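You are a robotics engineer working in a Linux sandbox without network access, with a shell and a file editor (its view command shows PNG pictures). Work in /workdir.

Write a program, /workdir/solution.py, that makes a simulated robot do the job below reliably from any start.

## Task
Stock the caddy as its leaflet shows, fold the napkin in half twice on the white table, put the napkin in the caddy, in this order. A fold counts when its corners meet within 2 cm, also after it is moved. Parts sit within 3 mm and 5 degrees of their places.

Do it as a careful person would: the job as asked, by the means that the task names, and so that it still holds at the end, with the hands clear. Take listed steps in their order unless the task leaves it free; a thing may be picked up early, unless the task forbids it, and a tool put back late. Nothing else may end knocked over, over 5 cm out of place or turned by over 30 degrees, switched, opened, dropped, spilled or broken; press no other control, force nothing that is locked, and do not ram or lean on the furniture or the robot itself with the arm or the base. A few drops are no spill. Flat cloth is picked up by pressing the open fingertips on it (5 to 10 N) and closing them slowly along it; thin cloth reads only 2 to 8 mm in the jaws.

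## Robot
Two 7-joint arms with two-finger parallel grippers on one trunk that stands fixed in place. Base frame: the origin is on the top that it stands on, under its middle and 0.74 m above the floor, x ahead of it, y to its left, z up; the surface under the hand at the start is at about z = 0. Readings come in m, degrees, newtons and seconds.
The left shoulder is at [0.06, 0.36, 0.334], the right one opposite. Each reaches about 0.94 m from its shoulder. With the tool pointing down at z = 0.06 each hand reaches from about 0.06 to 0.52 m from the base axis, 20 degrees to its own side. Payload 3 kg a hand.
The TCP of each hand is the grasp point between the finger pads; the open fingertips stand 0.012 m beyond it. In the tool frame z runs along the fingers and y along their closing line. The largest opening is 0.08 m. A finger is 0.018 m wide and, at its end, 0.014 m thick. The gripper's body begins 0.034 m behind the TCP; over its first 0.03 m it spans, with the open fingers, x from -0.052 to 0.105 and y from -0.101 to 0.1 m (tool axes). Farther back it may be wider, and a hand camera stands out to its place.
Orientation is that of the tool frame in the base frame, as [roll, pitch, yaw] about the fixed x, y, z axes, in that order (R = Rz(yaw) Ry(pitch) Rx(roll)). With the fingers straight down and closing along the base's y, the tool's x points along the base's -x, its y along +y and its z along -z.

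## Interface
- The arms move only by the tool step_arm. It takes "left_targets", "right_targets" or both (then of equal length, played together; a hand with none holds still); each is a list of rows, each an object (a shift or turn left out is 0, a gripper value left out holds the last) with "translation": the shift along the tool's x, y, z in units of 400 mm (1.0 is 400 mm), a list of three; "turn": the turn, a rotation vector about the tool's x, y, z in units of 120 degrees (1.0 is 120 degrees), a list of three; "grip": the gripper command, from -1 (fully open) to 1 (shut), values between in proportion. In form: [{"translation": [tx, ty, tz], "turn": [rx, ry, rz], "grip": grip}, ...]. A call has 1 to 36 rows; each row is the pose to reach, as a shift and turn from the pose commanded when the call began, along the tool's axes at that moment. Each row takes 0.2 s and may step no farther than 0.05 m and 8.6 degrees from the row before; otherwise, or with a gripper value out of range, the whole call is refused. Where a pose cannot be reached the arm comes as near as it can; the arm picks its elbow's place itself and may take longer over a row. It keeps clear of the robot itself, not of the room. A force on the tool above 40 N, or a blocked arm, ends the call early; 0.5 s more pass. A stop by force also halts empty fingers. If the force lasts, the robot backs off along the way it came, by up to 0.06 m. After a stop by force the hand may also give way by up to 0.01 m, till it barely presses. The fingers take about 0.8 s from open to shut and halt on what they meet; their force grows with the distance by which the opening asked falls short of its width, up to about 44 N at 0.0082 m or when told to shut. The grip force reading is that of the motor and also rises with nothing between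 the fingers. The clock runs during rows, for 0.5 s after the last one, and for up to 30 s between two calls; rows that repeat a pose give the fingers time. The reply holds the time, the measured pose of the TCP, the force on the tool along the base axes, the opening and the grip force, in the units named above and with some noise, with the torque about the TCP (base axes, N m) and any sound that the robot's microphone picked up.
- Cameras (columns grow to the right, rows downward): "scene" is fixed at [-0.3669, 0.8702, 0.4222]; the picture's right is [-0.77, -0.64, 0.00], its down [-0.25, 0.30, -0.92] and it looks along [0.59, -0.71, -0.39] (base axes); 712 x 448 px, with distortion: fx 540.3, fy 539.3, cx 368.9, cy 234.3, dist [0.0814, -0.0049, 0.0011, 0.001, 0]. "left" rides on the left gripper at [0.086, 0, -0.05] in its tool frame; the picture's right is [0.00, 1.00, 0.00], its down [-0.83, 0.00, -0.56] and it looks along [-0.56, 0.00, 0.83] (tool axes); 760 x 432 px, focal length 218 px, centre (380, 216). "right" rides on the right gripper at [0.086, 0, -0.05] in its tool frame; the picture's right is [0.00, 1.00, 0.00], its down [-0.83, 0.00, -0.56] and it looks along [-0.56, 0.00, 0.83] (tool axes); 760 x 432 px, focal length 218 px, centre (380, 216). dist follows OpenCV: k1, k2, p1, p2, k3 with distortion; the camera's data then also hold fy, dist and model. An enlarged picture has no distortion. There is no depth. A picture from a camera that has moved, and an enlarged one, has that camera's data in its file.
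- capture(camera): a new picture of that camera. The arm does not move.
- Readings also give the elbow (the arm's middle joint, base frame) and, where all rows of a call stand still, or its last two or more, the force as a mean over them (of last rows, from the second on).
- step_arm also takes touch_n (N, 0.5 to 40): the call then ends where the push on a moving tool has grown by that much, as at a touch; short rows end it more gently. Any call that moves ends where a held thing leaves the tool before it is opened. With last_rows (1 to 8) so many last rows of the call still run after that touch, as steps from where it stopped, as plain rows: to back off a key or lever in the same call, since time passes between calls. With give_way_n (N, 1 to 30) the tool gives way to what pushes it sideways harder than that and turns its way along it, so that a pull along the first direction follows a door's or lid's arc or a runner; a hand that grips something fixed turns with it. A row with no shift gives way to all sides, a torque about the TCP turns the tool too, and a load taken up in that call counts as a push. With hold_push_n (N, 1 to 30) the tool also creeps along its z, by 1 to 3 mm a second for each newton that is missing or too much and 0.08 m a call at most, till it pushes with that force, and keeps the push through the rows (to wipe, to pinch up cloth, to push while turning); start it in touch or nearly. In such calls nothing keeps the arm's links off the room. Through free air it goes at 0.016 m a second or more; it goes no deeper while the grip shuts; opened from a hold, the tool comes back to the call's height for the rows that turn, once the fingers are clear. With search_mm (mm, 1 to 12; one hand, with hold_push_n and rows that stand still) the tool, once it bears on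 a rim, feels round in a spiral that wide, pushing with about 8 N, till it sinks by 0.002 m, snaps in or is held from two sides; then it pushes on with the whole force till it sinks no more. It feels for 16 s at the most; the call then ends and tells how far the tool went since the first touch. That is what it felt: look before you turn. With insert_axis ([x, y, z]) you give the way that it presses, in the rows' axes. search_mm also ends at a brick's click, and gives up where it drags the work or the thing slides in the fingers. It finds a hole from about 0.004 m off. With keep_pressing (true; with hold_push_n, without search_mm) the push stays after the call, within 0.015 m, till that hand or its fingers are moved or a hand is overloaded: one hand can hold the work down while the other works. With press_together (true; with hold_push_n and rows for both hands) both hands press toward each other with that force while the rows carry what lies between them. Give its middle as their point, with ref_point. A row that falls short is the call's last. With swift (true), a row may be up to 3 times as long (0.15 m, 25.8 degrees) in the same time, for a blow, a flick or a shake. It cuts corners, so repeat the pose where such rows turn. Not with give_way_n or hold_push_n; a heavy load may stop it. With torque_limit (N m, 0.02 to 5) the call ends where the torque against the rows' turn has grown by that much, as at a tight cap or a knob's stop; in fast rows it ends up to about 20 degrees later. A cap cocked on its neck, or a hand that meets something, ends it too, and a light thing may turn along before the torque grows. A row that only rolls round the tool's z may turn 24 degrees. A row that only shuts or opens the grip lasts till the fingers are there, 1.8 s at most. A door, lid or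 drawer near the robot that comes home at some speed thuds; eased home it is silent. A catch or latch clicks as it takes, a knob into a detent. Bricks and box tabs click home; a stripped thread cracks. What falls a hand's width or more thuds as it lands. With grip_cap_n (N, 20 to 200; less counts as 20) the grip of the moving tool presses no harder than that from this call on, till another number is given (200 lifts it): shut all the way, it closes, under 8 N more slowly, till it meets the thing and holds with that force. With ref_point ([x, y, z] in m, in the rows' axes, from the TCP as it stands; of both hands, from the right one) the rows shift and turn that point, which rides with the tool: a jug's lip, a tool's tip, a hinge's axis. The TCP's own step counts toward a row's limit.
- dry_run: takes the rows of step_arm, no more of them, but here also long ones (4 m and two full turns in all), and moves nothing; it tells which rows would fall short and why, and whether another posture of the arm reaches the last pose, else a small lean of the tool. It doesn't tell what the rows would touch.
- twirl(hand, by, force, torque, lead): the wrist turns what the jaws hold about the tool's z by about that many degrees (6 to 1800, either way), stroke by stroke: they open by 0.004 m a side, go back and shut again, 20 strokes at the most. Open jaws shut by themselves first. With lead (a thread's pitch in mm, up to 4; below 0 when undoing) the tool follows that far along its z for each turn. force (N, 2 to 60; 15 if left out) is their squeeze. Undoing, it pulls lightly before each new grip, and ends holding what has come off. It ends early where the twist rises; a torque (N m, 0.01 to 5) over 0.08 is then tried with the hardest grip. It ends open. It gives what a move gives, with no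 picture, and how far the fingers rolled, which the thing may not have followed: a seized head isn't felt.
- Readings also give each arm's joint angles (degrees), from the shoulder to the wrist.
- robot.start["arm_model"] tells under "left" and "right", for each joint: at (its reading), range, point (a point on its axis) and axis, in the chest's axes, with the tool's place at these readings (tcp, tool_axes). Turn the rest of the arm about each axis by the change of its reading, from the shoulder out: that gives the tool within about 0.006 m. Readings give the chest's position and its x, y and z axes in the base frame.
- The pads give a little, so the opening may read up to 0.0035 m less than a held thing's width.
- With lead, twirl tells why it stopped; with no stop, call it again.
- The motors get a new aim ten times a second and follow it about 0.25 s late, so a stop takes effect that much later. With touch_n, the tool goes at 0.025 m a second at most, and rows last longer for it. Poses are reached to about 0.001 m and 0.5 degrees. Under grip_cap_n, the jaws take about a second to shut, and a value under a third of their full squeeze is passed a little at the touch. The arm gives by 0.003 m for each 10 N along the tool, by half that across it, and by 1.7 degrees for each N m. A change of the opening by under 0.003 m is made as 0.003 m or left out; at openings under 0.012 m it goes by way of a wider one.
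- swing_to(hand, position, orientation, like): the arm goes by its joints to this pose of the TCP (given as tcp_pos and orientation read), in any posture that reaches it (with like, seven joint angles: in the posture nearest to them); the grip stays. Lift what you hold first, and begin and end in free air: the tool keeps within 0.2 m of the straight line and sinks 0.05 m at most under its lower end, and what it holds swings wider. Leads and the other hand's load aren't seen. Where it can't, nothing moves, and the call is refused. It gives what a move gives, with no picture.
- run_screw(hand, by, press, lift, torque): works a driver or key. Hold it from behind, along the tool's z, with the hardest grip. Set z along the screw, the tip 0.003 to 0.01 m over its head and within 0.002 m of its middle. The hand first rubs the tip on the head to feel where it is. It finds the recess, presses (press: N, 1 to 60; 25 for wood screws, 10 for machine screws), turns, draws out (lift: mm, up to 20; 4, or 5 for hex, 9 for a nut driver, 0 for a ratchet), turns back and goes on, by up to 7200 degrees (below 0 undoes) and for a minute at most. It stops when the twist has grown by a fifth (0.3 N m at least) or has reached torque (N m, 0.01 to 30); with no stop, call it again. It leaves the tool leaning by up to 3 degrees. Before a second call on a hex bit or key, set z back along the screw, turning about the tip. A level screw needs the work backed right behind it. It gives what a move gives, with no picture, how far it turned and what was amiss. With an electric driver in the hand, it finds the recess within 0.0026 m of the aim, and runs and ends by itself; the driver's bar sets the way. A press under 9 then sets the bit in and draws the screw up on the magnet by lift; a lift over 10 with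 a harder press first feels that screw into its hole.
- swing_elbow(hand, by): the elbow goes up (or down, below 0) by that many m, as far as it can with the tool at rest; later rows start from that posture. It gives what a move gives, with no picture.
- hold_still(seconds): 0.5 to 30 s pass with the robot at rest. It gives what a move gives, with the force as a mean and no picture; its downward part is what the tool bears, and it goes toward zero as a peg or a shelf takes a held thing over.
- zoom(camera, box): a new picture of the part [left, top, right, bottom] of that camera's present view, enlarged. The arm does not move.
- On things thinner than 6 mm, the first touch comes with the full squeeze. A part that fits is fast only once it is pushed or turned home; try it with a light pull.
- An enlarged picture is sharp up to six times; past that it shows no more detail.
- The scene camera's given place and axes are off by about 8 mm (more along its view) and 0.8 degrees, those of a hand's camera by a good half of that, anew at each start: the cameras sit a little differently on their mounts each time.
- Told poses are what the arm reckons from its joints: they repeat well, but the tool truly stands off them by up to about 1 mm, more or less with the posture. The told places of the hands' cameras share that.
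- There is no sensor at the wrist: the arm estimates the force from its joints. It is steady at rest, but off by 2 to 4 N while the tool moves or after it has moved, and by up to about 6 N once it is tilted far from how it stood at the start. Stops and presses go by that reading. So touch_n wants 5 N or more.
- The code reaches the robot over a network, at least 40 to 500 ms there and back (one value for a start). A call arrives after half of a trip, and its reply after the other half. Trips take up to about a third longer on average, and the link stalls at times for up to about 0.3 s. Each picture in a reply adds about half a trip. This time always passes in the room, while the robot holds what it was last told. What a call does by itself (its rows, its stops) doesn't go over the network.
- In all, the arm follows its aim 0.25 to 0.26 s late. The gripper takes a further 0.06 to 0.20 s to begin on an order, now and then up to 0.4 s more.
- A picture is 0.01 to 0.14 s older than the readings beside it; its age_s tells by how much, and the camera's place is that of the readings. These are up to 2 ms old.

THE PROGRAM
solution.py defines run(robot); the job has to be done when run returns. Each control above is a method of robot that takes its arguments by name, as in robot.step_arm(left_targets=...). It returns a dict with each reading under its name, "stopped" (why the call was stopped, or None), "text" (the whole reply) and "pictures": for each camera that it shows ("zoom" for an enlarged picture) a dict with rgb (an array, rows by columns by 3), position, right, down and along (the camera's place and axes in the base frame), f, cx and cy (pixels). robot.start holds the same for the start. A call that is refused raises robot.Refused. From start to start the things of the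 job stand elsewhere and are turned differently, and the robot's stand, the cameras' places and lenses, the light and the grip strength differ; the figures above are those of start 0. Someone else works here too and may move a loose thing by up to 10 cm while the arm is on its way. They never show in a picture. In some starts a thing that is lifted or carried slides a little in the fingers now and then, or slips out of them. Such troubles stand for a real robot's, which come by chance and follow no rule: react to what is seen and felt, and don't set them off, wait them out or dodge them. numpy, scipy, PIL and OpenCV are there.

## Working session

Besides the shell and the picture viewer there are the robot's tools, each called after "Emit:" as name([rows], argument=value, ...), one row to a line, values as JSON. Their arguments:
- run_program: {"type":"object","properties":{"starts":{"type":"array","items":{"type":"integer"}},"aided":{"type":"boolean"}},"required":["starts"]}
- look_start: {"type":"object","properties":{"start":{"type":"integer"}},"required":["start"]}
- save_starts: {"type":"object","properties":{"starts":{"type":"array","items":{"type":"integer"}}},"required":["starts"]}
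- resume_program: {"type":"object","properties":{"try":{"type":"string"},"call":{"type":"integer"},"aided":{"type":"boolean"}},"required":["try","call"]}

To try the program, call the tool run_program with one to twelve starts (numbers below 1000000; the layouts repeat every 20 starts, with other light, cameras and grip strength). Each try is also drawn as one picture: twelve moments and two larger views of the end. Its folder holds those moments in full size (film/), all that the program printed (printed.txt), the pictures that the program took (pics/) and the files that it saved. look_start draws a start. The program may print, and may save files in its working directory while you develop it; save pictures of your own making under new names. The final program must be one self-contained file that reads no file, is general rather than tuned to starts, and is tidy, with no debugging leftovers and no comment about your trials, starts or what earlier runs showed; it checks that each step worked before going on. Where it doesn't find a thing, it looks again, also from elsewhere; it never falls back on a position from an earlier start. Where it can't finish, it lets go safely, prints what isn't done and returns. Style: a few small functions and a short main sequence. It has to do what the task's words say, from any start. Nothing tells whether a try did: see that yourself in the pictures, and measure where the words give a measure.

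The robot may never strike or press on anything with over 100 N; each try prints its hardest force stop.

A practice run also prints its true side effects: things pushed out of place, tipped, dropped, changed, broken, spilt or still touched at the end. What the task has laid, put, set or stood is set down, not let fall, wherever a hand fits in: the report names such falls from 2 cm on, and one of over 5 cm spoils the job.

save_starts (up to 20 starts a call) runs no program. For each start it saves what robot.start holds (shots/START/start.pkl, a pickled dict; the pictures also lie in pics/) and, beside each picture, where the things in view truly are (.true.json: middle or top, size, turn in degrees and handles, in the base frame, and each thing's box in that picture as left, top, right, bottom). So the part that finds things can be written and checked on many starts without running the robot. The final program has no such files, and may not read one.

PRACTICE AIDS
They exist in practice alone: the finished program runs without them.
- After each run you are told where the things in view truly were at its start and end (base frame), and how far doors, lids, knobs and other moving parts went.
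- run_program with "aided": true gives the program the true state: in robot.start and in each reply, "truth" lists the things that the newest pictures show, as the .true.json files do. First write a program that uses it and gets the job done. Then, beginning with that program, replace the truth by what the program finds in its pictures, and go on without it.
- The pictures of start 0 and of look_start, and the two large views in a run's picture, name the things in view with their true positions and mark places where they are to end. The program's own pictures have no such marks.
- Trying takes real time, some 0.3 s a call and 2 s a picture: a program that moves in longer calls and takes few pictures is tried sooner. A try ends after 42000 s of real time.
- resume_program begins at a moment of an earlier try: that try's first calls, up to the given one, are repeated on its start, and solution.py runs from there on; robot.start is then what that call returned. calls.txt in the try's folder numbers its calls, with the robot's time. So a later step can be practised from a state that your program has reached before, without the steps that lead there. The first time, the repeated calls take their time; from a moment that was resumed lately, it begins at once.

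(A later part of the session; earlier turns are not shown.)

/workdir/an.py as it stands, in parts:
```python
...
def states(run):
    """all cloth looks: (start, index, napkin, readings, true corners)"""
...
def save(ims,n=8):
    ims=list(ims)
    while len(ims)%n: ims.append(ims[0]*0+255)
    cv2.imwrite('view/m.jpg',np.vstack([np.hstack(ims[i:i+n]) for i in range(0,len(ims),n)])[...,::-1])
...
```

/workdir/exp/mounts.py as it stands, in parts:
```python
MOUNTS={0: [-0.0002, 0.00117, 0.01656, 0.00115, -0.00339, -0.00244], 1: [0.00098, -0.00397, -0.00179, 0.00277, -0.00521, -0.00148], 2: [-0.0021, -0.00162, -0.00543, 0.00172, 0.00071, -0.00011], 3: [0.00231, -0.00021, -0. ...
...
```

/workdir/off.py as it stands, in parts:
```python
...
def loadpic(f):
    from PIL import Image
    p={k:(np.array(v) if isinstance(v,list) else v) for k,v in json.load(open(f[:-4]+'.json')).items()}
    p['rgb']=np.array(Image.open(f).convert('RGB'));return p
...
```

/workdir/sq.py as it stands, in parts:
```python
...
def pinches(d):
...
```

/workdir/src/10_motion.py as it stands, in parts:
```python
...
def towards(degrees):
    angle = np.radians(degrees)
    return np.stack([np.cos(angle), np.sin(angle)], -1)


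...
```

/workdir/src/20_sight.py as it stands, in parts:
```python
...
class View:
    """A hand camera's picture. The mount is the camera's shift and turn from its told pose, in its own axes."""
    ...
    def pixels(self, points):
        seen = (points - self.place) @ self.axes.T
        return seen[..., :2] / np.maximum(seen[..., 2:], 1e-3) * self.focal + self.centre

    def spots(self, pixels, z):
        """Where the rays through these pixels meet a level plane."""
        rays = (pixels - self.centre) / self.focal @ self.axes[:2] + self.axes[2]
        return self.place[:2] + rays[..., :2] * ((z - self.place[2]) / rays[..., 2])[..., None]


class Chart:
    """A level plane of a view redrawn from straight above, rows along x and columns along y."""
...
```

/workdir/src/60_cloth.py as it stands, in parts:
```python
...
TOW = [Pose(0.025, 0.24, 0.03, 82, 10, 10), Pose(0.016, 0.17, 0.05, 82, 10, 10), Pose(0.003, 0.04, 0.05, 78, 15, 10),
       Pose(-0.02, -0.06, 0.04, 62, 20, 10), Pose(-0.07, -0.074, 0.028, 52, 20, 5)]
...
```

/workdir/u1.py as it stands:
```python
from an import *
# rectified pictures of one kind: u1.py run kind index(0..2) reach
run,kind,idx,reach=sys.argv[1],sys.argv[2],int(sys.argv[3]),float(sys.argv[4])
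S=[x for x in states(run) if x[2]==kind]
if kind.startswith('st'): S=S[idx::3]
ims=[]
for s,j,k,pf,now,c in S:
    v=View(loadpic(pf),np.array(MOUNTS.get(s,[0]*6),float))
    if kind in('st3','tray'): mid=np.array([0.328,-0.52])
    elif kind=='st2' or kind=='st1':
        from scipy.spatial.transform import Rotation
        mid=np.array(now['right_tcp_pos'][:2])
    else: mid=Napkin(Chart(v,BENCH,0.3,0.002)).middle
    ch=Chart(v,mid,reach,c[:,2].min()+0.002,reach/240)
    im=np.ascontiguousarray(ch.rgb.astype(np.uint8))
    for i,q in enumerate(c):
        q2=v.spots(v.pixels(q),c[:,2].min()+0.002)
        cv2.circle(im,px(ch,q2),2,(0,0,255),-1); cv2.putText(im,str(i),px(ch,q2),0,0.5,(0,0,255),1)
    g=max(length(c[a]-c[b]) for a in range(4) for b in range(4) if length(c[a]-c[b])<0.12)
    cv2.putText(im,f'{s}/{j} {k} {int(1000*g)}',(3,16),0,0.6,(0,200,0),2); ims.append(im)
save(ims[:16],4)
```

```bash
cd /workdir; python3 - <<'E'
import json,glob
f=sorted(glob.glob('shots/0/pics/*scene*.true.json')+glob.glob('shots/0/*scene*.true.json'))
print(f)
for t in json.load(open(f[0])) if f else []:
    print({k:v for k,v in t.items() if k not in('box',)} if isinstance(t,dict) else t)
E
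cat dry.py | cut -c1-220; cat viz.py | head -30 | cut -c1-220; for d in runs/108_start*; do echo "== $d"; sed -n '/MOUNT/,$p' $d/printed.txt | grep -A1 -E "GAPS (fold2|fold3|TRAY)" | grep -E "shape" | tr '\n' ' '; echo; done
```

```text
['shots/0/pics/000_scene.true.json']
time_s
things
from off import *
import off
class Fake(Arms):
    def __init__(s): s.links=LK; s.now={'left_ft_force':np.zeros(3),'right_ft_force':np.zeros(3)}; s.P={}; s.failed_spots=[]
    def pose(s,h): return s.P[h]
    def call(s,*a,**k): pass
    def rows(s,*a,**k): pass
    def gap(s,h): return 0.002
    def swing(s,h,p): p=LK[h].unwound(p); s.P[h]=p; s.now[h+'_joint angles']=LK[h].easy_posture(p)
    def travel(s,routes,speed=0.2,ease=1,gap=None,**o):
        lines=[[s.P[h],*map(LK[h].unwound,r)] for h,r in routes.items()]
        T=dict(zip(routes,between(lines,speed,ease)))
        if 'touch_n' in o and len(T)==2:
            k=1+sum(length(l.spot-r.spot)<s.taut for l,r in zip(T['left'],T['right'])); T={h:t[:k] for h,t in T.items()}
        for h,t in T.items():
            q=s.now[h+'_joint angles']; ok=LK[h].follows(q,t); m=99;e=-9
            for p in t:
                q=LK[h].solve(q,p); lo,hi=LK[h].model['range'].T; m=min(m,*(q-lo),*(hi-q)); e=max(e,SIDE[h]*(LK[h].forward(q)[3][3][1]-LK[h].shoulder[1]))
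            s.now[h+'_joint angles']=q; s.P[h]=t[-1]; print(f"{h[0]}{'' if ok else '!!'}{m:.0f}/{e*100:.0f}",end=' ')
        return {'stopped':None}
from off import *
from PIL import Image
def px(c,s): return tuple(int(round(x)) for x in ((np.array(s)[:2]-c.origin)/c.step)[::-1])
def drawnap(n,label=''):
    c=n.chart; im=np.ascontiguousarray(c.rgb.astype(np.uint8))
    cv2.polylines(im,[np.array([px(c,s) for s in n.outline])],True,(0,160,0),1)
    for t in n.tips():
        cv2.line(im,px(c,t.spot),px(c,t.spot+0.03*towards(t.inward)),(0,0,255),2)
        cv2.putText(im,'%d'%t.angle,px(c,t.spot),0,0.45,(0,0,0),1)
    cv2.putText(im,label,(3,14),0,0.45,(0,0,255),1)
    return im
def sheet(ims,cols,out='view/m.jpg',scale=1):
    h=max(i.shape[0] for i in ims);w=max(i.shape[1] for i in ims)
    S=np.zeros((h*((len(ims)+cols-1)//cols),w*cols,3),np.uint8)
    for k,i in enumerate(ims): S[k//cols*h:k//cols*h+i.shape[0],k%cols*w:k%cols*w+i.shape[1]]=np.clip(i,0,255)
    if scale!=1: S=cv2.resize(S,None,fx=scale,fy=scale,interpolation=cv2.INTER_AREA)
    Image.fromarray(S).save(out,quality=88)
== runs/108_start66
   shape [167, 163, 163, 167] [5, 0, 3, 6] 5 dg 3    shape [162, 165, 166, 166] [4, 2, 6, 0] 11 dg -1    shape [165, 176, 168, 149] [4, 10, 22, 1] 32 dg -18 
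== runs/108_start67
   shape [165, 165, 167, 164] [8, 4, 3, 1] 6 dg 7    shape [165, 164, 167, 167] [10, 3, 2, 1] 8 dg 7    shape [154, 160, 169, 157] [1, 2, 6, 2] 10 dg 0 
== runs/108_start68
   shape [164, 169, 166, 169] [9, 3, 2, 3] 8 dg 3    shape [164, 171, 166, 170] [10, 4, 2, 4] 8 dg 4    shape [160, 157, 167, 155] [8, 2, 6, 2] 30 dg -3    shape [153, 178, 169, 197] [19, 4, 4, 14] 18 dg -1 
== runs/108_start69
   shape [166, 170, 164, 166] [10, 5, 2, 1] 8 dg 1    shape [164, 172, 163, 167] [10, 5, 0, 1] 8 dg 0    shape [160, 162, 164, 154] [2, 3, 6, 3] 7 dg -5 
== runs/108_start70
   shape [167, 171, 166, 166] [11, 4, 3, 3] 8 dg 5    shape [165, 170, 166, 169] [11, 4, 1, 5] 9 dg 7    shape [164, 168, 167, 169] [10, 4, 2, 4] 9 dg 5    shape [163, 168, 167, 168] [10, 4, 3, 4] 8 dg 5    shape [158, 156, 165, 153] [4, 0, 5, 2] 8 dg -5 
== runs/108_start71
   shape [165, 164, 165, 169] [1, 2, 0, 2] 5 dg 5    shape [162, 166, 166, 168] [3, 1, 3, 1] 7 dg 2    shape [154, 163, 162, 146] [4, 10, 1, 4] 9 dg 13 
== runs/108_start72
   shape [166, 171, 162, 169] [10, 6, 5, 2] 9 dg 3    shape [165, 171, 162, 171] [10, 5, 4, 2] 8 dg 3    shape [173, 154, 155, 153] [1, 1, 4, 2] 27 dg -20 
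== runs/108_start73
   shape [167, 160, 168, 167] [2, 0, 2, 5] 5 dg 10    shape [162, 168, 169, 170] [1, 5, 5, 1] 10 dg -2    shape [155, 167, 167, 162] [5, 1, 2, 1] 7 dg -3    shape [172, 164, 172, 166] [3, 4, 3, 1] 4 dg 5    shape [169, 164, 171, 168] [3, 3, 3, 2] 4 dg 6    shape [160, 167, 173, 164] [4, 4, 6, 3] 6 dg 3 
== runs/108_start74
   shape [165, 168, 166, 168] [10, 2, 2, 3] 9 dg 6    shape [164, 167, 168, 170] [11, 2, 2, 4] 9 dg 9    shape [161, 164, 169, 157] [2, 1, 6, 0] 6 dg -5 
== runs/108_start75
   shape [168, 166, 166, 165] [5, 11, 3, 3] 8 dg -7    shape [164, 169, 164, 172] [8, 2, 3, 4] 8 dg 5    shape [157, 161, 160, 155] [1, 12, 11, 1] 10 dg -18 
== runs/108_start76
   shape [167, 168, 163, 167] [10, 3, 3, 1] 8 dg -1    shape [167, 168, 162, 169] [11, 3, 2, 0] 9 dg 0    shape [166, 165, 161, 157] [3, 4, 4, 1] 6 dg 2 
== runs/108_start77
   shape [165, 166, 159, 164] [3, 2, 1, 2] 6 dg 1    shape [166, 160, 163, 167] [2, 1, 2, 0] 6 dg 9    shape [155, 157, 167, 150] [2, 1, 4, 1] 10 dg 7 
```

```bash
cd /workdir; cat src/30_parts.py src/35_partsight.py src/40_stock.py
```

```text
# ---------------------------------------------------------------- the caddy and its parts

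CADDY_SIZE, CADDY_TOP = np.array([0.304, 0.24]), 0.022
TRAY_SIZE, TRAY_MIDDLE, TRAY_FLOOR = np.array([0.228, 0.228]), np.array([-0.029, 0.0]), 0.006
HOLES = np.array([(0.12, 0.0864), (0.12, 0.0288), (0.12, -0.0288), (0.12, -0.0864)])

# A mark is what a thing is known by: level circles at a height above its foot, and the shade at their centre.
Mark = namedtuple("Mark", "height radii shade")
HOLE_MARKS = [Mark(0.016, (radius, radius + 0.0016), None) for radius in (0.0182, 0.0182, 0.0202, 0.0232)]
WHITE, GREY, BLACK = (0, 0, -0.4), (0.22, 0.5, -1.6), (0.15, 0.15, -2.2)
RED, AMBER, YELLOW = (1.08, 0.7, -1.8), (0.61, 1.45, -1.8), (0.29, 1.6, -0.9)

# In the leaflet's order. The seat is the height of the foot once the part is in its place.
Part = namedtuple("Part", "name radius height grip_height grip_width hole seat mark")
PARTS = [
    Part("salt shaker", 0.0175, 0.068, 0.046, 0.035, 0, TRAY_FLOOR, Mark(0.068, (0.0115, 0.0132), WHITE)),
    Part("pepper shaker", 0.0175, 0.068, 0.046, 0.035, 1, TRAY_FLOOR, Mark(0.068, (0.0115, 0.0132), GREY)),
    Part("sauce bottle", 0.0195, 0.115, 0.106, 0.017, 2, TRAY_FLOOR, Mark(0.115, (0.007, 0.0085), RED)),
    Part("honey pot", 0.0225, 0.05, 0.048, 0.045, 3, TRAY_FLOOR, Mark(0.05, (0.0185, 0.0227), AMBER)),
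    Part("honey pot lid", 0.0225, 0.029, 0.028, 0.016, 3, 0.05, Mark(0.01, (0.0227,), YELLOW)),
    Part("salt cap", 0.017, 0.015, 0.016, 0.034, 0, 0.064, Mark(0.0135, (0.017,), WHITE)),
    Part("pepper cap", 0.017, 0.015, 0.016, 0.034, 1, 0.064, Mark(0.0135, (0.017,), WHITE)),
    Part("sauce cap", 0.012, 0.018, 0.016, 0.024, 2, 0.106, Mark(0.018, (0.0115,), BLACK)),
]
CAPS = PARTS[-3:]


class Caddy(namedtuple("Caddy", "x y angle")):
    """Its own first axis points from the tray to the row of holes."""

    @property
    def axes(self):
        return towards(np.array([self.angle, self.angle + 90]))

    @property
    def corners(self):
        return self.spot(np.array([(1, 1), (1, -1), (-1, -1), (-1, 1)]) * CADDY_SIZE / 2)

    def spot(self, own=(0.0, 0.0)):
        return self[:2] + np.asarray(own) @ self.axes

    def beyond(self, spots, size=CADDY_SIZE, middle=(0.0, 0.0)):
        return (np.abs((spots - self.spot(middle)) @ self.axes.T) - size / 2).max(-1)

    def seat(self, part):
        return at(self.spot(HOLES[part.hole]), part.seat)

    def uppermost(self, hole, placed):
        """The mark and the foot of whatever shows on top at a hole."""
        stack = [(part.mark, self.seat(part)) for part in placed if part.hole == hole]
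        return stack[-1] if stack else (HOLE_MARKS[hole], at(self.spot(HOLES[hole]), TRAY_FLOOR))


def ring_scores(chart, radii):
    """For each cell, how much of the circles round it shows as an edge; 1 is all of them."""
    slopes = np.gradient(chart.logs, axis=0) + 1j * np.gradient(chart.logs, axis=1)
    edges = (slopes ** 2).sum(-1)
    edges /= cv2.dilate(np.abs(edges), disc(2)) + 4e-4
    reach = int(max(radii) / chart.step) + 3
    around = np.arange(-reach, reach + 1)[:, None] + 1j * np.arange(-reach, reach + 1)
    weights = sum(np.exp(-(np.abs(around) - radius / chart.step) ** 2 / 0.8) for radius in radii)
    kernel = weights / weights.sum() * np.exp(2j * np.angle(around))
    return cv2.filter2D(edges.real, -1, kernel.real) + cv2.filter2D(edges.imag, -1, kernel.imag)


def pinpoint(view, mark, foot, reach):
    """The exact foot of a thing that stands within reach of the given one, and how clearly it shows."""
    chart = Chart(view, foot[:2], reach + max(mark.radii) + 0.003, foot[2] + mark.height, 0.0004)
    scores = ring_scores(chart, mark.radii) * (length(chart.grid - foot[:2]) < reach)
    peak = chart.grid[np.unravel_index(scores.argmax(), scores.shape)]
    weights = np.maximum(scores - 0.8 * scores.max(), 1e-9) * (length(chart.grid - peak) < 0.001)
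    return at(np.average(chart.grid.reshape(-1, 2), 0, weights.ravel()), foot[2]), scores.max()


def search(views, mark, foot, reach, taken):
    """The rough foot of a thing that at least two views agree on, away from the spots already taken."""
    layers = []
    for view in views:
        chart = Chart(view, foot[:2], reach + 0.03, foot[2] + mark.height)
        likeness = np.exp(-length((cv2.blur(chart.shades, (7, 7)) - mark.shade) / (0.3, 0.6, 1.2)) ** 2)
        layers.append(cv2.dilate(ring_scores(chart, mark.radii) * likeness, disc(8)))
    scores = cv2.blur(np.sort(layers, 0)[-3:-1].mean(0), (7, 7)) * (length(chart.grid - foot[:2]) < reach)
    for other in taken:
        scores[length(chart.grid - other[:2]) < 0.026] = 0
    print('     search %.2f'%scores.max(),end='') #DEBUG
    best = chart.grid[np.unravel_index(scores.argmax(), scores.shape)]
    print('/%.2f'%scores[length(chart.grid-best)>0.026].max(),end='') #DEBUG
    return at(best, foot[2]) if scores.max() > 0.11 else None


def rough_caddy(view):
    """The wooden rectangle of the right size, turned so that its holes lie on the side away from the robot."""
    chart = Chart(view, view.place[:2], 0.45, CADDY_TOP, 0.0015)
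    wood = closed(opened((chart.shades[..., :2] > (0.15, 0.3)).all(-1), 2), 3)
    patches, count = ndimage.label(opened(ndimage.binary_fill_holes(wood), 18))
    for patch in range(1, count + 1):
        middle, size, angle = cv2.minAreaRect(np.float32(chart.outline(patches == patch)))
        if np.abs(sorted(size, reverse=True) - CADDY_SIZE).max() < 0.03:
            holes = cv2.dilate(ring_scores(chart, (0.0185, 0.0205, 0.0235)), disc(8))
            ways = [Caddy(*middle, wrapped(angle + 90 * (size[0] < size[1]) + turn)) for turn in (0, 180)]
            return max(ways, key=lambda caddy: chart.read(holes, caddy.spot(HOLES)).sum())
    return None


def align(views, marks, feet, mount):
    """Finds how the camera sits on its mount and where the things stand, so that all views agree."""
    heights = feet[:, 2] + [mark.height for mark in marks]
    for reach in (0.015, 0.004):
        found = [[pinpoint(view, mark, foot, reach) for mark, foot in zip(marks, feet)] for view in views]
        pixels = [view.pixels(np.c_[[foot[:2] for foot, _ in row], heights]) for view, row in zip(views, found)]
        weights = np.clip(np.array([[score for _, score in row] for row in found]) / 0.2 - 1, 0.01, 1)[..., None]

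        def misses(guess):
            spots = guess[6:].reshape(-1, 2)
            for view in views:
                view.remount(guess[:6])
            seen = np.array([view.spots(row, heights) for view, row in zip(views, pixels)])
            row_length = length(spots[0] - spots[3]) - length(HOLES[0] - HOLES[3])
            return np.r_[(weights * (seen - spots)).ravel(), row_length, 0.05 * guess[:6]]

        guess = least_squares(misses, np.r_[mount, feet[:, :2].ravel()], loss="soft_l1", f_scale=0.0003).x
        misses(guess)
        mount, feet = guess[:6], np.c_[guess[6:].reshape(-1, 2), feet[:, 2]]
    return mount, feet


def find_caddy(arms):
    for y in (-0.42, -0.2, -0.5):
        arms.move("right", Pose(0.46, y, 0.3, 0, 30))
        caddy = rough_caddy(View(arms.call("capture", camera="right")["pictures"]["right"], arms.mount))
        if caddy:
            return caddy
    raise Trouble("the caddy is not in sight")


def survey(arms, placed, loose, known=None, wide=False):
    """Turns the wrist above the caddy and gives the caddy's pose and the feet of the loose parts."""
    caddy = find_caddy(arms)
    if known and length(caddy.corners - known.corners).max() < 0.03:
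        caddy = known
    spot, views = caddy.spot((0.015, 0)), []
    for height, reach, turns in ((0.21, 0.19, (120, 30, -60, -150)), (0.26, 0.3, (-110, -20, 70, 150))):
        for turn in turns:
            arms.move("right", Pose(*spot, height, arms.links["right"].middle_yaw(spot) + turn))
            views.append(look(arms, caddy.spot(), reach, CADDY_TOP))
        if wide and len(views) == len(turns):
            continue
        marks, feet = map(list, zip(*(caddy.uppermost(hole, placed) for hole in range(4))))
        for part in loose:
            foot = search(views, part.mark, at(caddy.spot(), TRAY_FLOOR), reach + 0.03, feet)
            if foot is None and part == PARTS[len(placed)]:
                foot = search(views, part.mark, caddy.seat(part), 0.012, [])
            if foot is None:
                break
            marks.append(part.mark)
            feet.append(foot if caddy.beyond(foot[:2]) < 0 else at(foot, 0))
        else:
            arms.mount, feet = align(views, marks, np.array(feet), arms.mount)
            caddy = Caddy(*feet[:4, :2].mean(0), heading(feet[0] - feet[3]) - 90)
            return Caddy(*caddy.spot(-HOLES.mean(0)), caddy.angle), dict(zip(loose, feet[4:]))
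    raise Trouble(f"the {part.name} is nowhere to be seen standing")


# ---------------------------------------------------------------- stocking

OVER_PARTS, MEETING = 0.16, Pose(0.4, -0.13, 0.22, 0, -45, 90)
SPARE_SPOTS = np.array([(0.26, -0.3), (0.26, -0.25), (0.32, -0.3), (0.32, -0.24), (0.38, -0.27)])


class Misfit(Trouble):
    """A part does not go into its place."""


def hand_points(gap):
    """Points that fill the fingers, the gripper's body, its camera and the wrist, in the tool's axes."""
    boxes = [((-0.009, 0.009), (gap / 2, gap / 2 + 0.014), (-0.01, 0.012)),
             ((-0.01, 0.01), (gap / 2, gap / 2 + 0.03), (-0.034, -0.015)),
             ((-0.03, 0.03), (0, 0.101), (-0.1, -0.034)),
             ((-0.055, -0.03), (0, 0.016), (-0.08, -0.045)),
             ((0.075, 0.11), (0, 0.016), (-0.08, -0.045)),
             ((0.03, 0.11), (0, 0.016), (-0.1, -0.07)),
             ((-0.05, 0.05), (0, 0.05), (-0.28, -0.27))]
    half = np.array([point for box in boxes
                     for point in product(*(np.linspace(*span, int(np.ptp(span) / 0.012) + 2) for span in box))])
    return np.vstack([half, half * (1, -1, 1)])


def clearance(pose, hand, caddy, standing):
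    """The hand's room from the caddy and the parts. On the outer side it has to keep close over the caddy."""
    points = pose.place + pose.turn.apply(hand)
    spots, heights = points[:, :2], points[:, 2]
    frame = np.max([caddy.beyond(spots), -caddy.beyond(spots, TRAY_SIZE, TRAY_MIDDLE), heights - CADDY_TOP], 0)
    room = [frame.min(), spots[:, 1].min() - caddy.corners[:, 1].min() + 0.045]
    for part, foot in standing.items():
        away, over = length(spots - foot[:2]), heights - foot[2]
        if length(pose.spot - foot[:2]) > 0.01:
            room += [np.maximum(away - part.radius, over - 0.65 * part.height).min(),
                     np.maximum(away - max(part.mark.radii) - 0.002, over - part.height).min()]
    return min(room)


def socket_depth(part):
    return (CADDY_TOP if part.seat == TRAY_FLOOR else TRAY_FLOOR + PARTS[part.hole].height) - part.seat


def way_to(pick, put):
    """From above the place, and turning only once it is off the row, to where the hand looks at the part."""
    way = pick.spot - put.spot
    lookout = pick.shifted(-0.15 * bool(pick.tilt) * way).height(max(pick.z + 0.06, 0.13))
    return [put.height(OVER_PARTS), put.shifted(way / 2).height(OVER_PARTS), lookout]


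def carrying_route(part, pick, put, caddy, standing):
    """From the grasp to above the place, low, but with room under a tall part to slide down in the fingers."""
    sag = 0.018 * (part.height > 0.04)
    foot = np.c_[part.radius * towards(np.arange(0, 360, 30)), np.full(12, -part.grip_height - sag)]
    load = np.vstack([hand_points(part.grip_width), pick.turn.inv().apply(foot)])
    route = [pick.shifted(up=sag + 0.01 + 0.05 * (caddy.beyond(pick.spot) > 0))]
    for pose in between([[pick, put]], 0.08)[0]:
        level = next((z for z in np.arange(route[-1].z, 0.24, 0.01)
                      if clearance(pose.height(z - 0.008), load, caddy, standing) > 0.002), None)
        if level is None:
            return None
        route[-1:] = [route[-1].height(level), pose.height(level)]
    return route


def plan_transfer(links, part, source, caddy, standing, tried):
    """The roomiest and most upright way of holding the hand in which the arm can make the whole transfer."""
    hand = hand_points(part.grip_width + 0.014)
    options = []
    for tilt in (0, 5, 15, 25, 32, -15):
        ends = [{yaw: links.unwound(Pose(*foot, yaw, tilt).shifted(up=part.grip_height)) for yaw in range(0, 360, 5)}
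                for foot in (source, caddy.seat(part))]
        rooms = [{yaw: clearance(pose, hand, caddy, standing) for yaw, pose in end.items()} for end in ends]
        for yaw, spin in product(ends[0], range(-150, 181, 30)):
            pick, put = ends[0][yaw], ends[1][(yaw + spin) % 360]
            room = min(rooms[0][yaw], rooms[1][(yaw + spin) % 360], 0.01)
            strain = sum(abs(pose.yaw - heading(pose.spot - links.shoulder)) for pose in (pick, put))
            repeats = sum(abs(pick.yaw - other.yaw) < 40 and length(pick.spot - other.spot) < 0.005 for other in tried)
            if room > 0:
                options.append((abs(tilt) + abs(spin) + strain / 20 - 3000 * room + 50 * repeats, pick, put))
    hopeless = set()
    for _, pick, put in sorted(options):
        if pick not in hopeless:
            route = carrying_route(part, pick, put, caddy, standing)
            if route and links.follows(links.easy_posture(put.height(OVER_PARTS)),
                                       between([[*way_to(pick, put), pick, *route, put]])[0], 2.5):
                return pick, route, put
            hopeless.add(pick)
    raise Trouble(f"there is no safe way to move the {part.name}")


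def sighted(arms, mark, foot):
    """How far off its expected place a thing under the hand stands."""
    view = look(arms, foot[:2], 0.045, foot[2] + mark.height)
    found, score = pinpoint(view, mark, foot, 0.005)
    print('     sighted',np.round(1000*(found-foot)[:2],1),'%.2f/%.2f'%(score,pinpoint(view, mark, foot, 0.025)[1])) #DEBUG
    if score < max(0.17, 0.65 * pinpoint(view, mark, foot, 0.025)[1]):
        raise Trouble("something is not where it should stand")
    return (found - foot)[:2]


def holds(arms, part):
    return abs(arms.gap("right") - part.grip_width + 0.001) < 0.004


def aim(arms, part, caddy, placed, put):
    """Turns the hand over the middle of the caddy, and then gives the put, corrected by a close look at the place."""
    middle = caddy.spot((0.05, 0.02))
    arms.move("right", arms.pose("right").height(0.19), arms.pose("right")._replace(x=middle[0], y=middle[1], z=0.19))
    arms.swing("right", put._replace(x=middle[0], y=middle[1], z=0.19))
    arms.move("right", put.height(0.19), put.shifted(up=0.075 if part.seat == TRAY_FLOOR else 0.1))
    return put.shifted(sighted(arms, *caddy.uppermost(part.hole, placed)))


def take(arms, part, foot, pick, put):
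    arms.move("right", *way_to(pick, put), gap=part.grip_width + 0.014)
    pick = pick.shifted(sighted(arms, part.mark, foot))
    arms.settle("right", pick.height(foot[2] + part.height + 0.022))
    if arms.move("right", pick, speed=0.025, touch_n=8)["stopped"] and arms.pose("right").z > pick.z + 0.003:
        raise Trouble(f"the fingers met something beside the {part.name}")
    arms.settle("right", pick)
    arms.grip(["right"], [0])
    if not holds(arms, part):
        raise Trouble(f"the {part.name} is not between the fingers")


def lower_into_place(arms, part, put):
    """Lowers the part by touch. Where it meets a rim, it is lifted off and tried close by."""
    depth = socket_depth(part)
    ways = np.array([180, 60, 300, 120, 240, 0])
    for offset in [(0, 0), *(0.0013 * towards(ways)), *(0.0025 * towards(ways + 30))]:
        over = put.shifted(offset, depth + 0.01)
        arms.settle("right", arms.pose("right").height(over.z), over, speed=0.1)
        arms.move("right", put.shifted(offset, -0.005), speed=0.015, touch_n=6)
        print('     lowered',np.round(1000*np.array(offset),1),round(1000*(arms.pose('right').z-put.z),1)) #DEBUG
        if not holds(arms, part):
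            raise Trouble(f"the {part.name} slipped out")
        if arms.pose("right").z < put.z + 0.55 * depth:
            return
    raise Misfit(f"the {part.name} does not go into its place")


def carry(arms, part, route):
    """A part that slides down in the fingers lets them close a little further."""
    gap = arms.gap("right")
    arms.move("right", *route, speed=0.1)
    if arms.gap("right") < gap - 0.00035:
        raise Trouble(f"the {part.name} slid in the fingers")


def release(arms, hand, part):
    arms.grip([hand], [part.grip_width + 0.012])
    arms.move(hand, arms.pose(hand).shifted(up=0.07))


def set_down(arms, hand, part, pose):
    arms.move(hand, pose.height(arms.pose(hand).z), pose.shifted(up=0.04))
    arms.move(hand, pose.shifted(up=-0.005), speed=0.025, touch_n=8)
    release(arms, hand, part)


def turn_over(arms, cap):
    """The left hand takes the cap from the opposite side and stands it on the table, away from the napkin."""
    grasp = arms.pose("right")
    arms.move("right", grasp.height(0.22))
    napkin = see_napkin(arms)
    spot = max(SPARE_SPOTS, key=lambda spot: length(napkin.spots - spot).min())
    giving = Pose.of(MEETING.place, MEETING.turn * Rotation.from_euler("y", grasp.tilt, degrees=True))
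    taking = MEETING._replace(tilt=45, lean=-90).shifted((0, 2 * cap.grip_height - cap.height))
    arms.settle("right", giving)
    arms.move("left", taking.shifted((0, 0.1)), taking.shifted((0, 0.035)), gap=cap.grip_width + 0.014)
    arms.settle("left", taking, speed=0.04)
    arms.grip(["left"], [0])
    arms.grip(["right"], [cap.grip_width + 0.014])
    arms.move("right", giving.shifted((0, -0.08)), ASIDE["right"])
    arms.move("left", Pose(*MEETING[:3], -45), speed=0.1)
    set_down(arms, "left", cap, Pose(*spot, cap.grip_height, -45))
    arms.move("left", arms.pose("left").height(0.15), ASIDE["left"], gap=WIDEST)


def press_home(arms, cap, put):
    reply = arms.grip(["right"], [0] * 8, hold_push_n=28, insert_axis=put.turn.inv().apply(-UP).tolist())
    if "snap" not in reply["text"] and arms.pose("right").z > put.z + 0.0005:
        raise Trouble(f"the {cap.name} did not click")


def transfer(arms, part, caddy, placed, feet, tried):
    """Moves a part to its place, or else sets it down. A cap that was dropped and then misfits is upside down."""
    standing = {other: caddy.seat(other) if other in placed else feet[other] for other in PARTS if other != part}
    pick, route, put = plan_transfer(arms.links["right"], part, feet[part], caddy, standing, tried)
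    tried.append(pick)
    put = aim(arms, part, caddy, placed, put)
    take(arms, part, feet[part], pick, put)
    try:
        carry(arms, part, route)
        lower_into_place(arms, part, put)
    except Trouble as trouble:
        if isinstance(trouble, Misfit) and part in CAPS and len(tried) > 1:
            with suppress(Trouble):
                turn_over(arms, part)
        if holds(arms, part):
            arms.move("right", arms.pose("right").height(max(arms.pose("right").z, route[-1].z + 0.02)))
            set_down(arms, "right", part, pick)
        raise
    if part in CAPS:
        press_home(arms, part, put)
    release(arms, "right", part)
    sighted(arms, part.mark, at(put.spot, part.seat))


def stock_caddy(arms):
    caddy, feet = survey(arms, [], PARTS)
    for count, part in enumerate(PARTS):
        placed, loose, tried = PARTS[:count], PARTS[count:], []
        for tries_left in range(5, -1, -1):
            print(part.name,arms.now['time_s']) #DEBUG
            twin = min((other for other in loose if other.mark == part.mark),
                       key=lambda other: length(feet[other] - caddy.seat(part)))
            feet[part], feet[twin] = feet[twin], feet[part]
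            try:
                transfer(arms, part, caddy, placed, feet, tried)
                break
            except Trouble:
                arms.grip(["right"], [part.grip_width + 0.012])
                arms.move("right", arms.pose("right").height(0.2))
                if not tries_left:
                    raise
                caddy, feet = survey(arms, placed, loose, caddy, wide=tries_left % 2 == 0)
    return caddy
```

```bash
cd /workdir; python3 - <<'E'
import json,glob
for t in json.load(open('shots/0/pics/000_scene.true.json'))['things']:
    print({k:v for k,v in t.items() if k not in('box',)})
E
cat off.py | cut -c1-200
```

```text
{'name': 'white salt shaker', 'centre': [0.402, -0.447, 0.04], 'size': [0.035, 0.035, 0.068], 'yaw': 90.0, 'tilt': 0, 'foot_top_z': [0.006, 0.074]}
{'name': 'black pepper shaker', 'centre': [0.402, -0.52, 0.04], 'size': [0.035, 0.035, 0.068], 'yaw': 90.0, 'tilt': 0, 'foot_top_z': [0.006, 0.074]}
{'name': 'hot sauce bottle', 'centre': [0.402, -0.593, 0.064], 'size': [0.039, 0.039, 0.115], 'yaw': -90.0, 'tilt': 0, 'foot_top_z': [0.006, 0.121]}
{'name': 'honey pot', 'centre': [0.328, -0.56, 0.031], 'size': [0.045, 0.045, 0.05], 'yaw': 90.0, 'tilt': 0, 'foot_top_z': [0.006, 0.056]}
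{'name': 'honey pot lid', 'centre': [0.328, -0.48, 0.021], 'size': [0.045, 0.045, 0.029], 'yaw': 90.0, 'tilt': 0, 'foot_top_z': [0.006, 0.035]}
{'name': 'steel shaker cap', 'centre': [0.254, -0.447, 0.014], 'size': [0.034, 0.034, 0.015], 'yaw': 90.0, 'tilt': 0, 'foot_top_z': [0.006, 0.021]}
{'name': 'steel shaker cap', 'centre': [0.254, -0.52, 0.014], 'size': [0.034, 0.034, 0.015], 'yaw': 90.0, 'tilt': 0, 'foot_top_z': [0.006, 0.021]}
{'name': 'black sauce cap', 'centre': [0.254, -0.593, 0.015], 'size': [0.024, 0.024, 0.018], 'yaw': 90.0, 'tilt': 0, 'foot_top_z': [0.006, 0.024]}
{'name': 'napkin', 'centre': [0.411, -0.239, 0.024], 'corners': [[0.364, -0.354, 0.004], [0.427, -0.335, 0.037], [0.502, -0.132, 0.001], [0.403, -0.113, 0.015]], 'top_z': 0.069, 'own_corners': [[0.364, -0.354, 0.004], [0.411, -0.261, 0.001], [0.502, -0.132, 0.001], [0.342, -0.228, 0.006]], 'lies_open': 0.22}
{'name': 'white table', 'top': [0.365, -0.085, 0.0], 'size': [1.19, 0.83], 'yaw': -90.0}
{'name': 'caddy', 'top': [0.328, -0.52, 0.006], 'size': [0.228, 0.234], 'yaw': -90.0}
{'name': 'wooden table caddy', 'centre': [0.357, -0.52, 0.011], 'size': [0.24, 0.304, 0.022], 'yaw': -90.0, 'tilt': 0, 'foot_top_z': [0.0, 0.022]}
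{'name': 'leaflet', 'centre': [0.659, 0.196, 0.133], 'size': [0.42, 0.193, 0.265], 'yaw': -97.0, 'tilt': 0, 'foot_top_z': [0.0, 0.265]}
import glob,pickle,json,sys,time
for f in sorted(glob.glob('src/[0-8]*.py')): exec(compile(open(f).read(),f,'exec'))
np.set_printoptions(precision=2,suppress=True,linewidth=200)
START=pickle.load(open('shots/0/start.pkl','rb'))
LK={h:Linkage(h,START) for h in SIDE}
def loadpic(f):
    from PIL import Image
    p={k:(np.array(v) if isinstance(v,list) else v) for k,v in json.load(open(f[:-4]+'.json')).items()}
    p['rgb']=np.array(Image.open(f).convert('RGB'));return p
def metas(d):
    fs={int(f.split('/')[-1].split('_')[0]):f for f in glob.glob(d+'/pics/*.png')}
    L=pickle.load(open(d+'/log.pkl','rb')); pics=[i+1 for i,l in enumerate(L) if l[0] in('zoom','capture')]
    fs=dict(zip(pics,[fs[k] for k in sorted(fs) if k][-len(pics):]))
    return [(kind,part,fs[n],tr) for n,kind,part,tr in pickle.load(open(d+'/meta.pkl','rb'))]
exec(open('exp/mounts.py').read())
def vu(p): return np.round(1000*(np.array(p)[...,:2]-BENCH)@BENCH_AXES.T).astype(int).tolist()

# parse MOUNT lines of newer runs
import re
for _f in glob.glob('runs/*/printed.txt'):
    _m=re.search(r'MOUNT (\[.*?\])',open(_f).read()); _s=int(_f.split('start')[1].split('/')[0])
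    if _m and _s>=20: MOUNTS[_s]=eval(_m.group(1))
```

```bash
cd /workdir; python3 - <<'E'
import json,glob
seen={}
for f in glob.glob('shots/*/pics/*.true.json'):
    for t in json.load(open(f))['things']:
        seen.setdefault(t['name'],[]).append(t)
for k,v in seen.items():
    if k not in('napkin',) and 'cap' not in k: print(k,len(v),{a:b for a,b in v[0].items() if a!='box'})
print([(t['centre'],t['yaw']) for t in seen['leaflet'][:40:3]])
E
```

```text
white salt shaker 60 {'name': 'white salt shaker', 'centre': [0.402, -0.447, 0.04], 'size': [0.035, 0.035, 0.068], 'yaw': 90.0, 'tilt': 0, 'foot_top_z': [0.006, 0.074]}
black pepper shaker 60 {'name': 'black pepper shaker', 'centre': [0.402, -0.52, 0.04], 'size': [0.035, 0.035, 0.068], 'yaw': 90.0, 'tilt': 0, 'foot_top_z': [0.006, 0.074]}
hot sauce bottle 60 {'name': 'hot sauce bottle', 'centre': [0.402, -0.593, 0.064], 'size': [0.039, 0.039, 0.115], 'yaw': -90.0, 'tilt': 0, 'foot_top_z': [0.006, 0.121]}
honey pot 60 {'name': 'honey pot', 'centre': [0.328, -0.56, 0.031], 'size': [0.045, 0.045, 0.05], 'yaw': 90.0, 'tilt': 0, 'foot_top_z': [0.006, 0.056]}
honey pot lid 60 {'name': 'honey pot lid', 'centre': [0.328, -0.48, 0.021], 'size': [0.045, 0.045, 0.029], 'yaw': 90.0, 'tilt': 0, 'foot_top_z': [0.006, 0.035]}
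white table 60 {'name': 'white table', 'top': [0.365, -0.085, 0.0], 'size': [1.19, 0.83], 'yaw': -90.0}
caddy 60 {'name': 'caddy', 'top': [0.328, -0.52, 0.006], 'size': [0.228, 0.234], 'yaw': -90.0}
wooden table caddy 60 {'name': 'wooden table caddy', 'centre': [0.357, -0.52, 0.011], 'size': [0.24, 0.304, 0.022], 'yaw': -90.0, 'tilt': 0, 'foot_top_z': [0.0, 0.022]}
leaflet 57 {'name': 'leaflet', 'centre': [0.643, 0.222, 0.133], 'size': [0.42, 0.193, 0.265], 'yaw': -90.0, 'tilt': 0, 'foot_top_z': [0.0, 0.265]}
folded beige shorts 3 {'name': 'folded beige shorts', 'centre': [0.346, 0.325, 0.024], 'size': [0.317, 0.278, 0.016], 'yaw': -89.0, 'tilt': 0, 'foot_top_z': [0.016, 0.032]}
blue shorts 3 {'name': 'blue shorts', 'centre': [0.334, 0.352, 0.04], 'corners': [[0.207, 0.204, 0.035], [0.391, 0.168, 0.034], [0.495, 0.484, 0.039], [0.219, 0.488, 0.039]], 'top_z': 0.055, 'own_corners': [[0.391, 0.168, 0.034], [0.407, 0.186, 0.042], [0.487, 0.3, 0.033], [0.487, 0.289, 0.042]], 'lies_open': 0.33, 'neck': [0.495, 0.48, 0.048]}
folded grey shorts 3 {'name': 'folded grey shorts', 'centre': [0.338, 0.322, 0.008], 'size': [0.317, 0.278, 0.016], 'yaw': -91.0, 'tilt': 0, 'foot_top_z': [-0.003, 0.018]}
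[([0.643, 0.222, 0.133], -90.0), ([0.66, 0.186, 0.133], -88.0), ([0.651, 0.173, 0.133], -89.0), ([0.675, 0.244, 0.133], -88.0), ([0.626, 0.28, 0.133], -89.0), ([0.632, 0.228, 0.133], -94.0), ([0.65, 0.236, 0.133], -101.0), ([0.671, 0.192, 0.133], -86.0), ([0.67, 0.295, 0.133], -87.0), ([0.644, 0.239, 0.133], -94.0), ([0.654, 0.254, 0.133], -98.0), ([0.639, 0.263, 0.133], -93.0), ([0.659, 0.196, 0.133], -97.0), ([0.641, 0.237, 0.133], -93.0)]
```

View /workdir/start0/pics/000_scene.png

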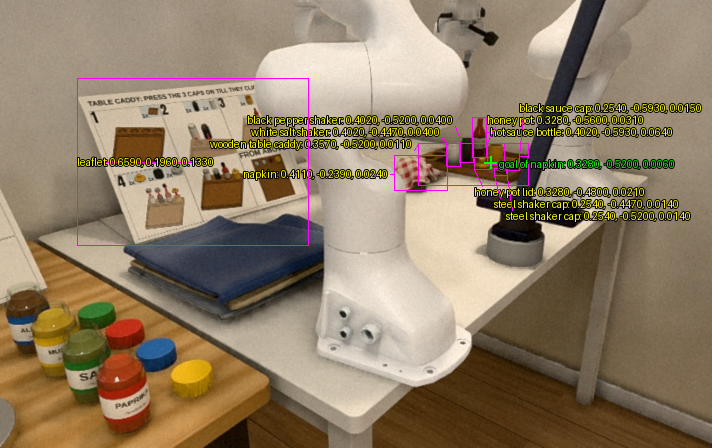

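```bash
cd /workdir; python3 u1.py 108 tray 0 0.16; grep -h "   TRAY" runs/108*/printed.txt
```

```text
   TRAY [[-190,-254],[-204,-237],[-194,-254],[-190,-256]] [ 9 16 13  9] 0.034
   TRAY [[-205,-225],[-203,-215],[-193,-223],[-198,-222]] [16  9  9  8] 0.028
   TRAY [[-204,-229],[-204,-220],[-196,-226],[-199,-226]] [20 13 11  9] 0.036
   TRAY [[-201,-228],[-197,-221],[-194,-226],[-199,-225]] [20 12  7  7] 0.024
   TRAY [[-212,-217],[-212,-210],[-196,-218],[-201,-221]] [17 11  9  7] 0.031
   TRAY [[-192,-242],[-211,-248],[-197,-241],[-197,-244]] [16 10 23 13] 0.036
   TRAY [[-210,-210],[-215,-206],[-197,-212],[-199,-210]] [17 17  9  8] 0.037
   TRAY [[-205,-223],[-203,-222],[-202,-225],[-186,-231]] [8 7 9 7] 0.025
   TRAY [[-194,-221],[-195,-219],[-207,-227],[-200,-213]] [13  9 28 15] 0.028
   TRAY [[-199,-227],[-195,-220],[-194,-220],[-194,-221]] [16 17 13 11] 0.025
   TRAY [[-197,-246],[-192,-235],[-189,-249],[-193,-248]] [11  8 10 11] 0.029
   TRAY [[-209,-228],[-218,-219],[-197,-219],[-201,-218]] [19  8  7 15] 0.03
   TRAY [[-198,-232],[-199,-235],[-199,-239],[-216,-245]] [ 7  8 13 23] 0.036
```

View /workdir/view/m.jpg

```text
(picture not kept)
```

```bash
cd /workdir
cat > u5.py <<'E'
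from an import *
S=states(sys.argv[1]); rows=[]
for spec in sys.argv[2:]:
    st,ci=map(int,spec.split(':')); ims=[]
    d=f'runs/{sys.argv[1]}_start{st}'
    M=[m for m in pickle.load(open(d+'/meta.pkl','rb')) if m[1]!='survey']; P=pinches(d)
    for s,j,k,pf,now,c in S:
        if s!=st: continue
        if k!='spread': break
        v=View(loadpic(pf),np.array(MOUNTS.get(s,[0]*6),float)); ch=Chart(v,c[ci,:2],0.06,0.002,0.06/80)
        im=np.ascontiguousarray(ch.rgb.astype(np.uint8))
        for i,h,g,gap in P:
            if M[j][0]<=i<M[j+1][0]:
                a=towards(g.yaw+90)*0.0315
                for e in(-1,1):
                    b=np.array([px(ch,g.spot+e*a+x*towards(g.yaw)+y*towards(g.yaw+90)) for x,y in((.009,.007),(.009,-.007),(-.009,-.007),(-.009,.007))]); cv2.polylines(im,[b],True,(0,200,0),1)
        q=v.spots(v.pixels(c[ci]),0.002); cv2.circle(im,px(ch,q),2,(0,0,255),-1)
        cv2.putText(im,f'{s}/{j} c{ci} z{c[ci,2]*1000:.0f}',(3,12),0,0.45,(0,0,0),1); ims.append(im)
    ims=ims[-12:]
    while len(ims)%12: ims.append(ims[0]*0+255)
    rows+=ims
save(rows,12)
E
python3 u5.py 108 66:1 66:3 69:3 69:1 71:1 71:3 76:1 76:3 75:3 75:1 72:1 72:3
```

```text
(no output)
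```

View /workdir/view/m.jpg

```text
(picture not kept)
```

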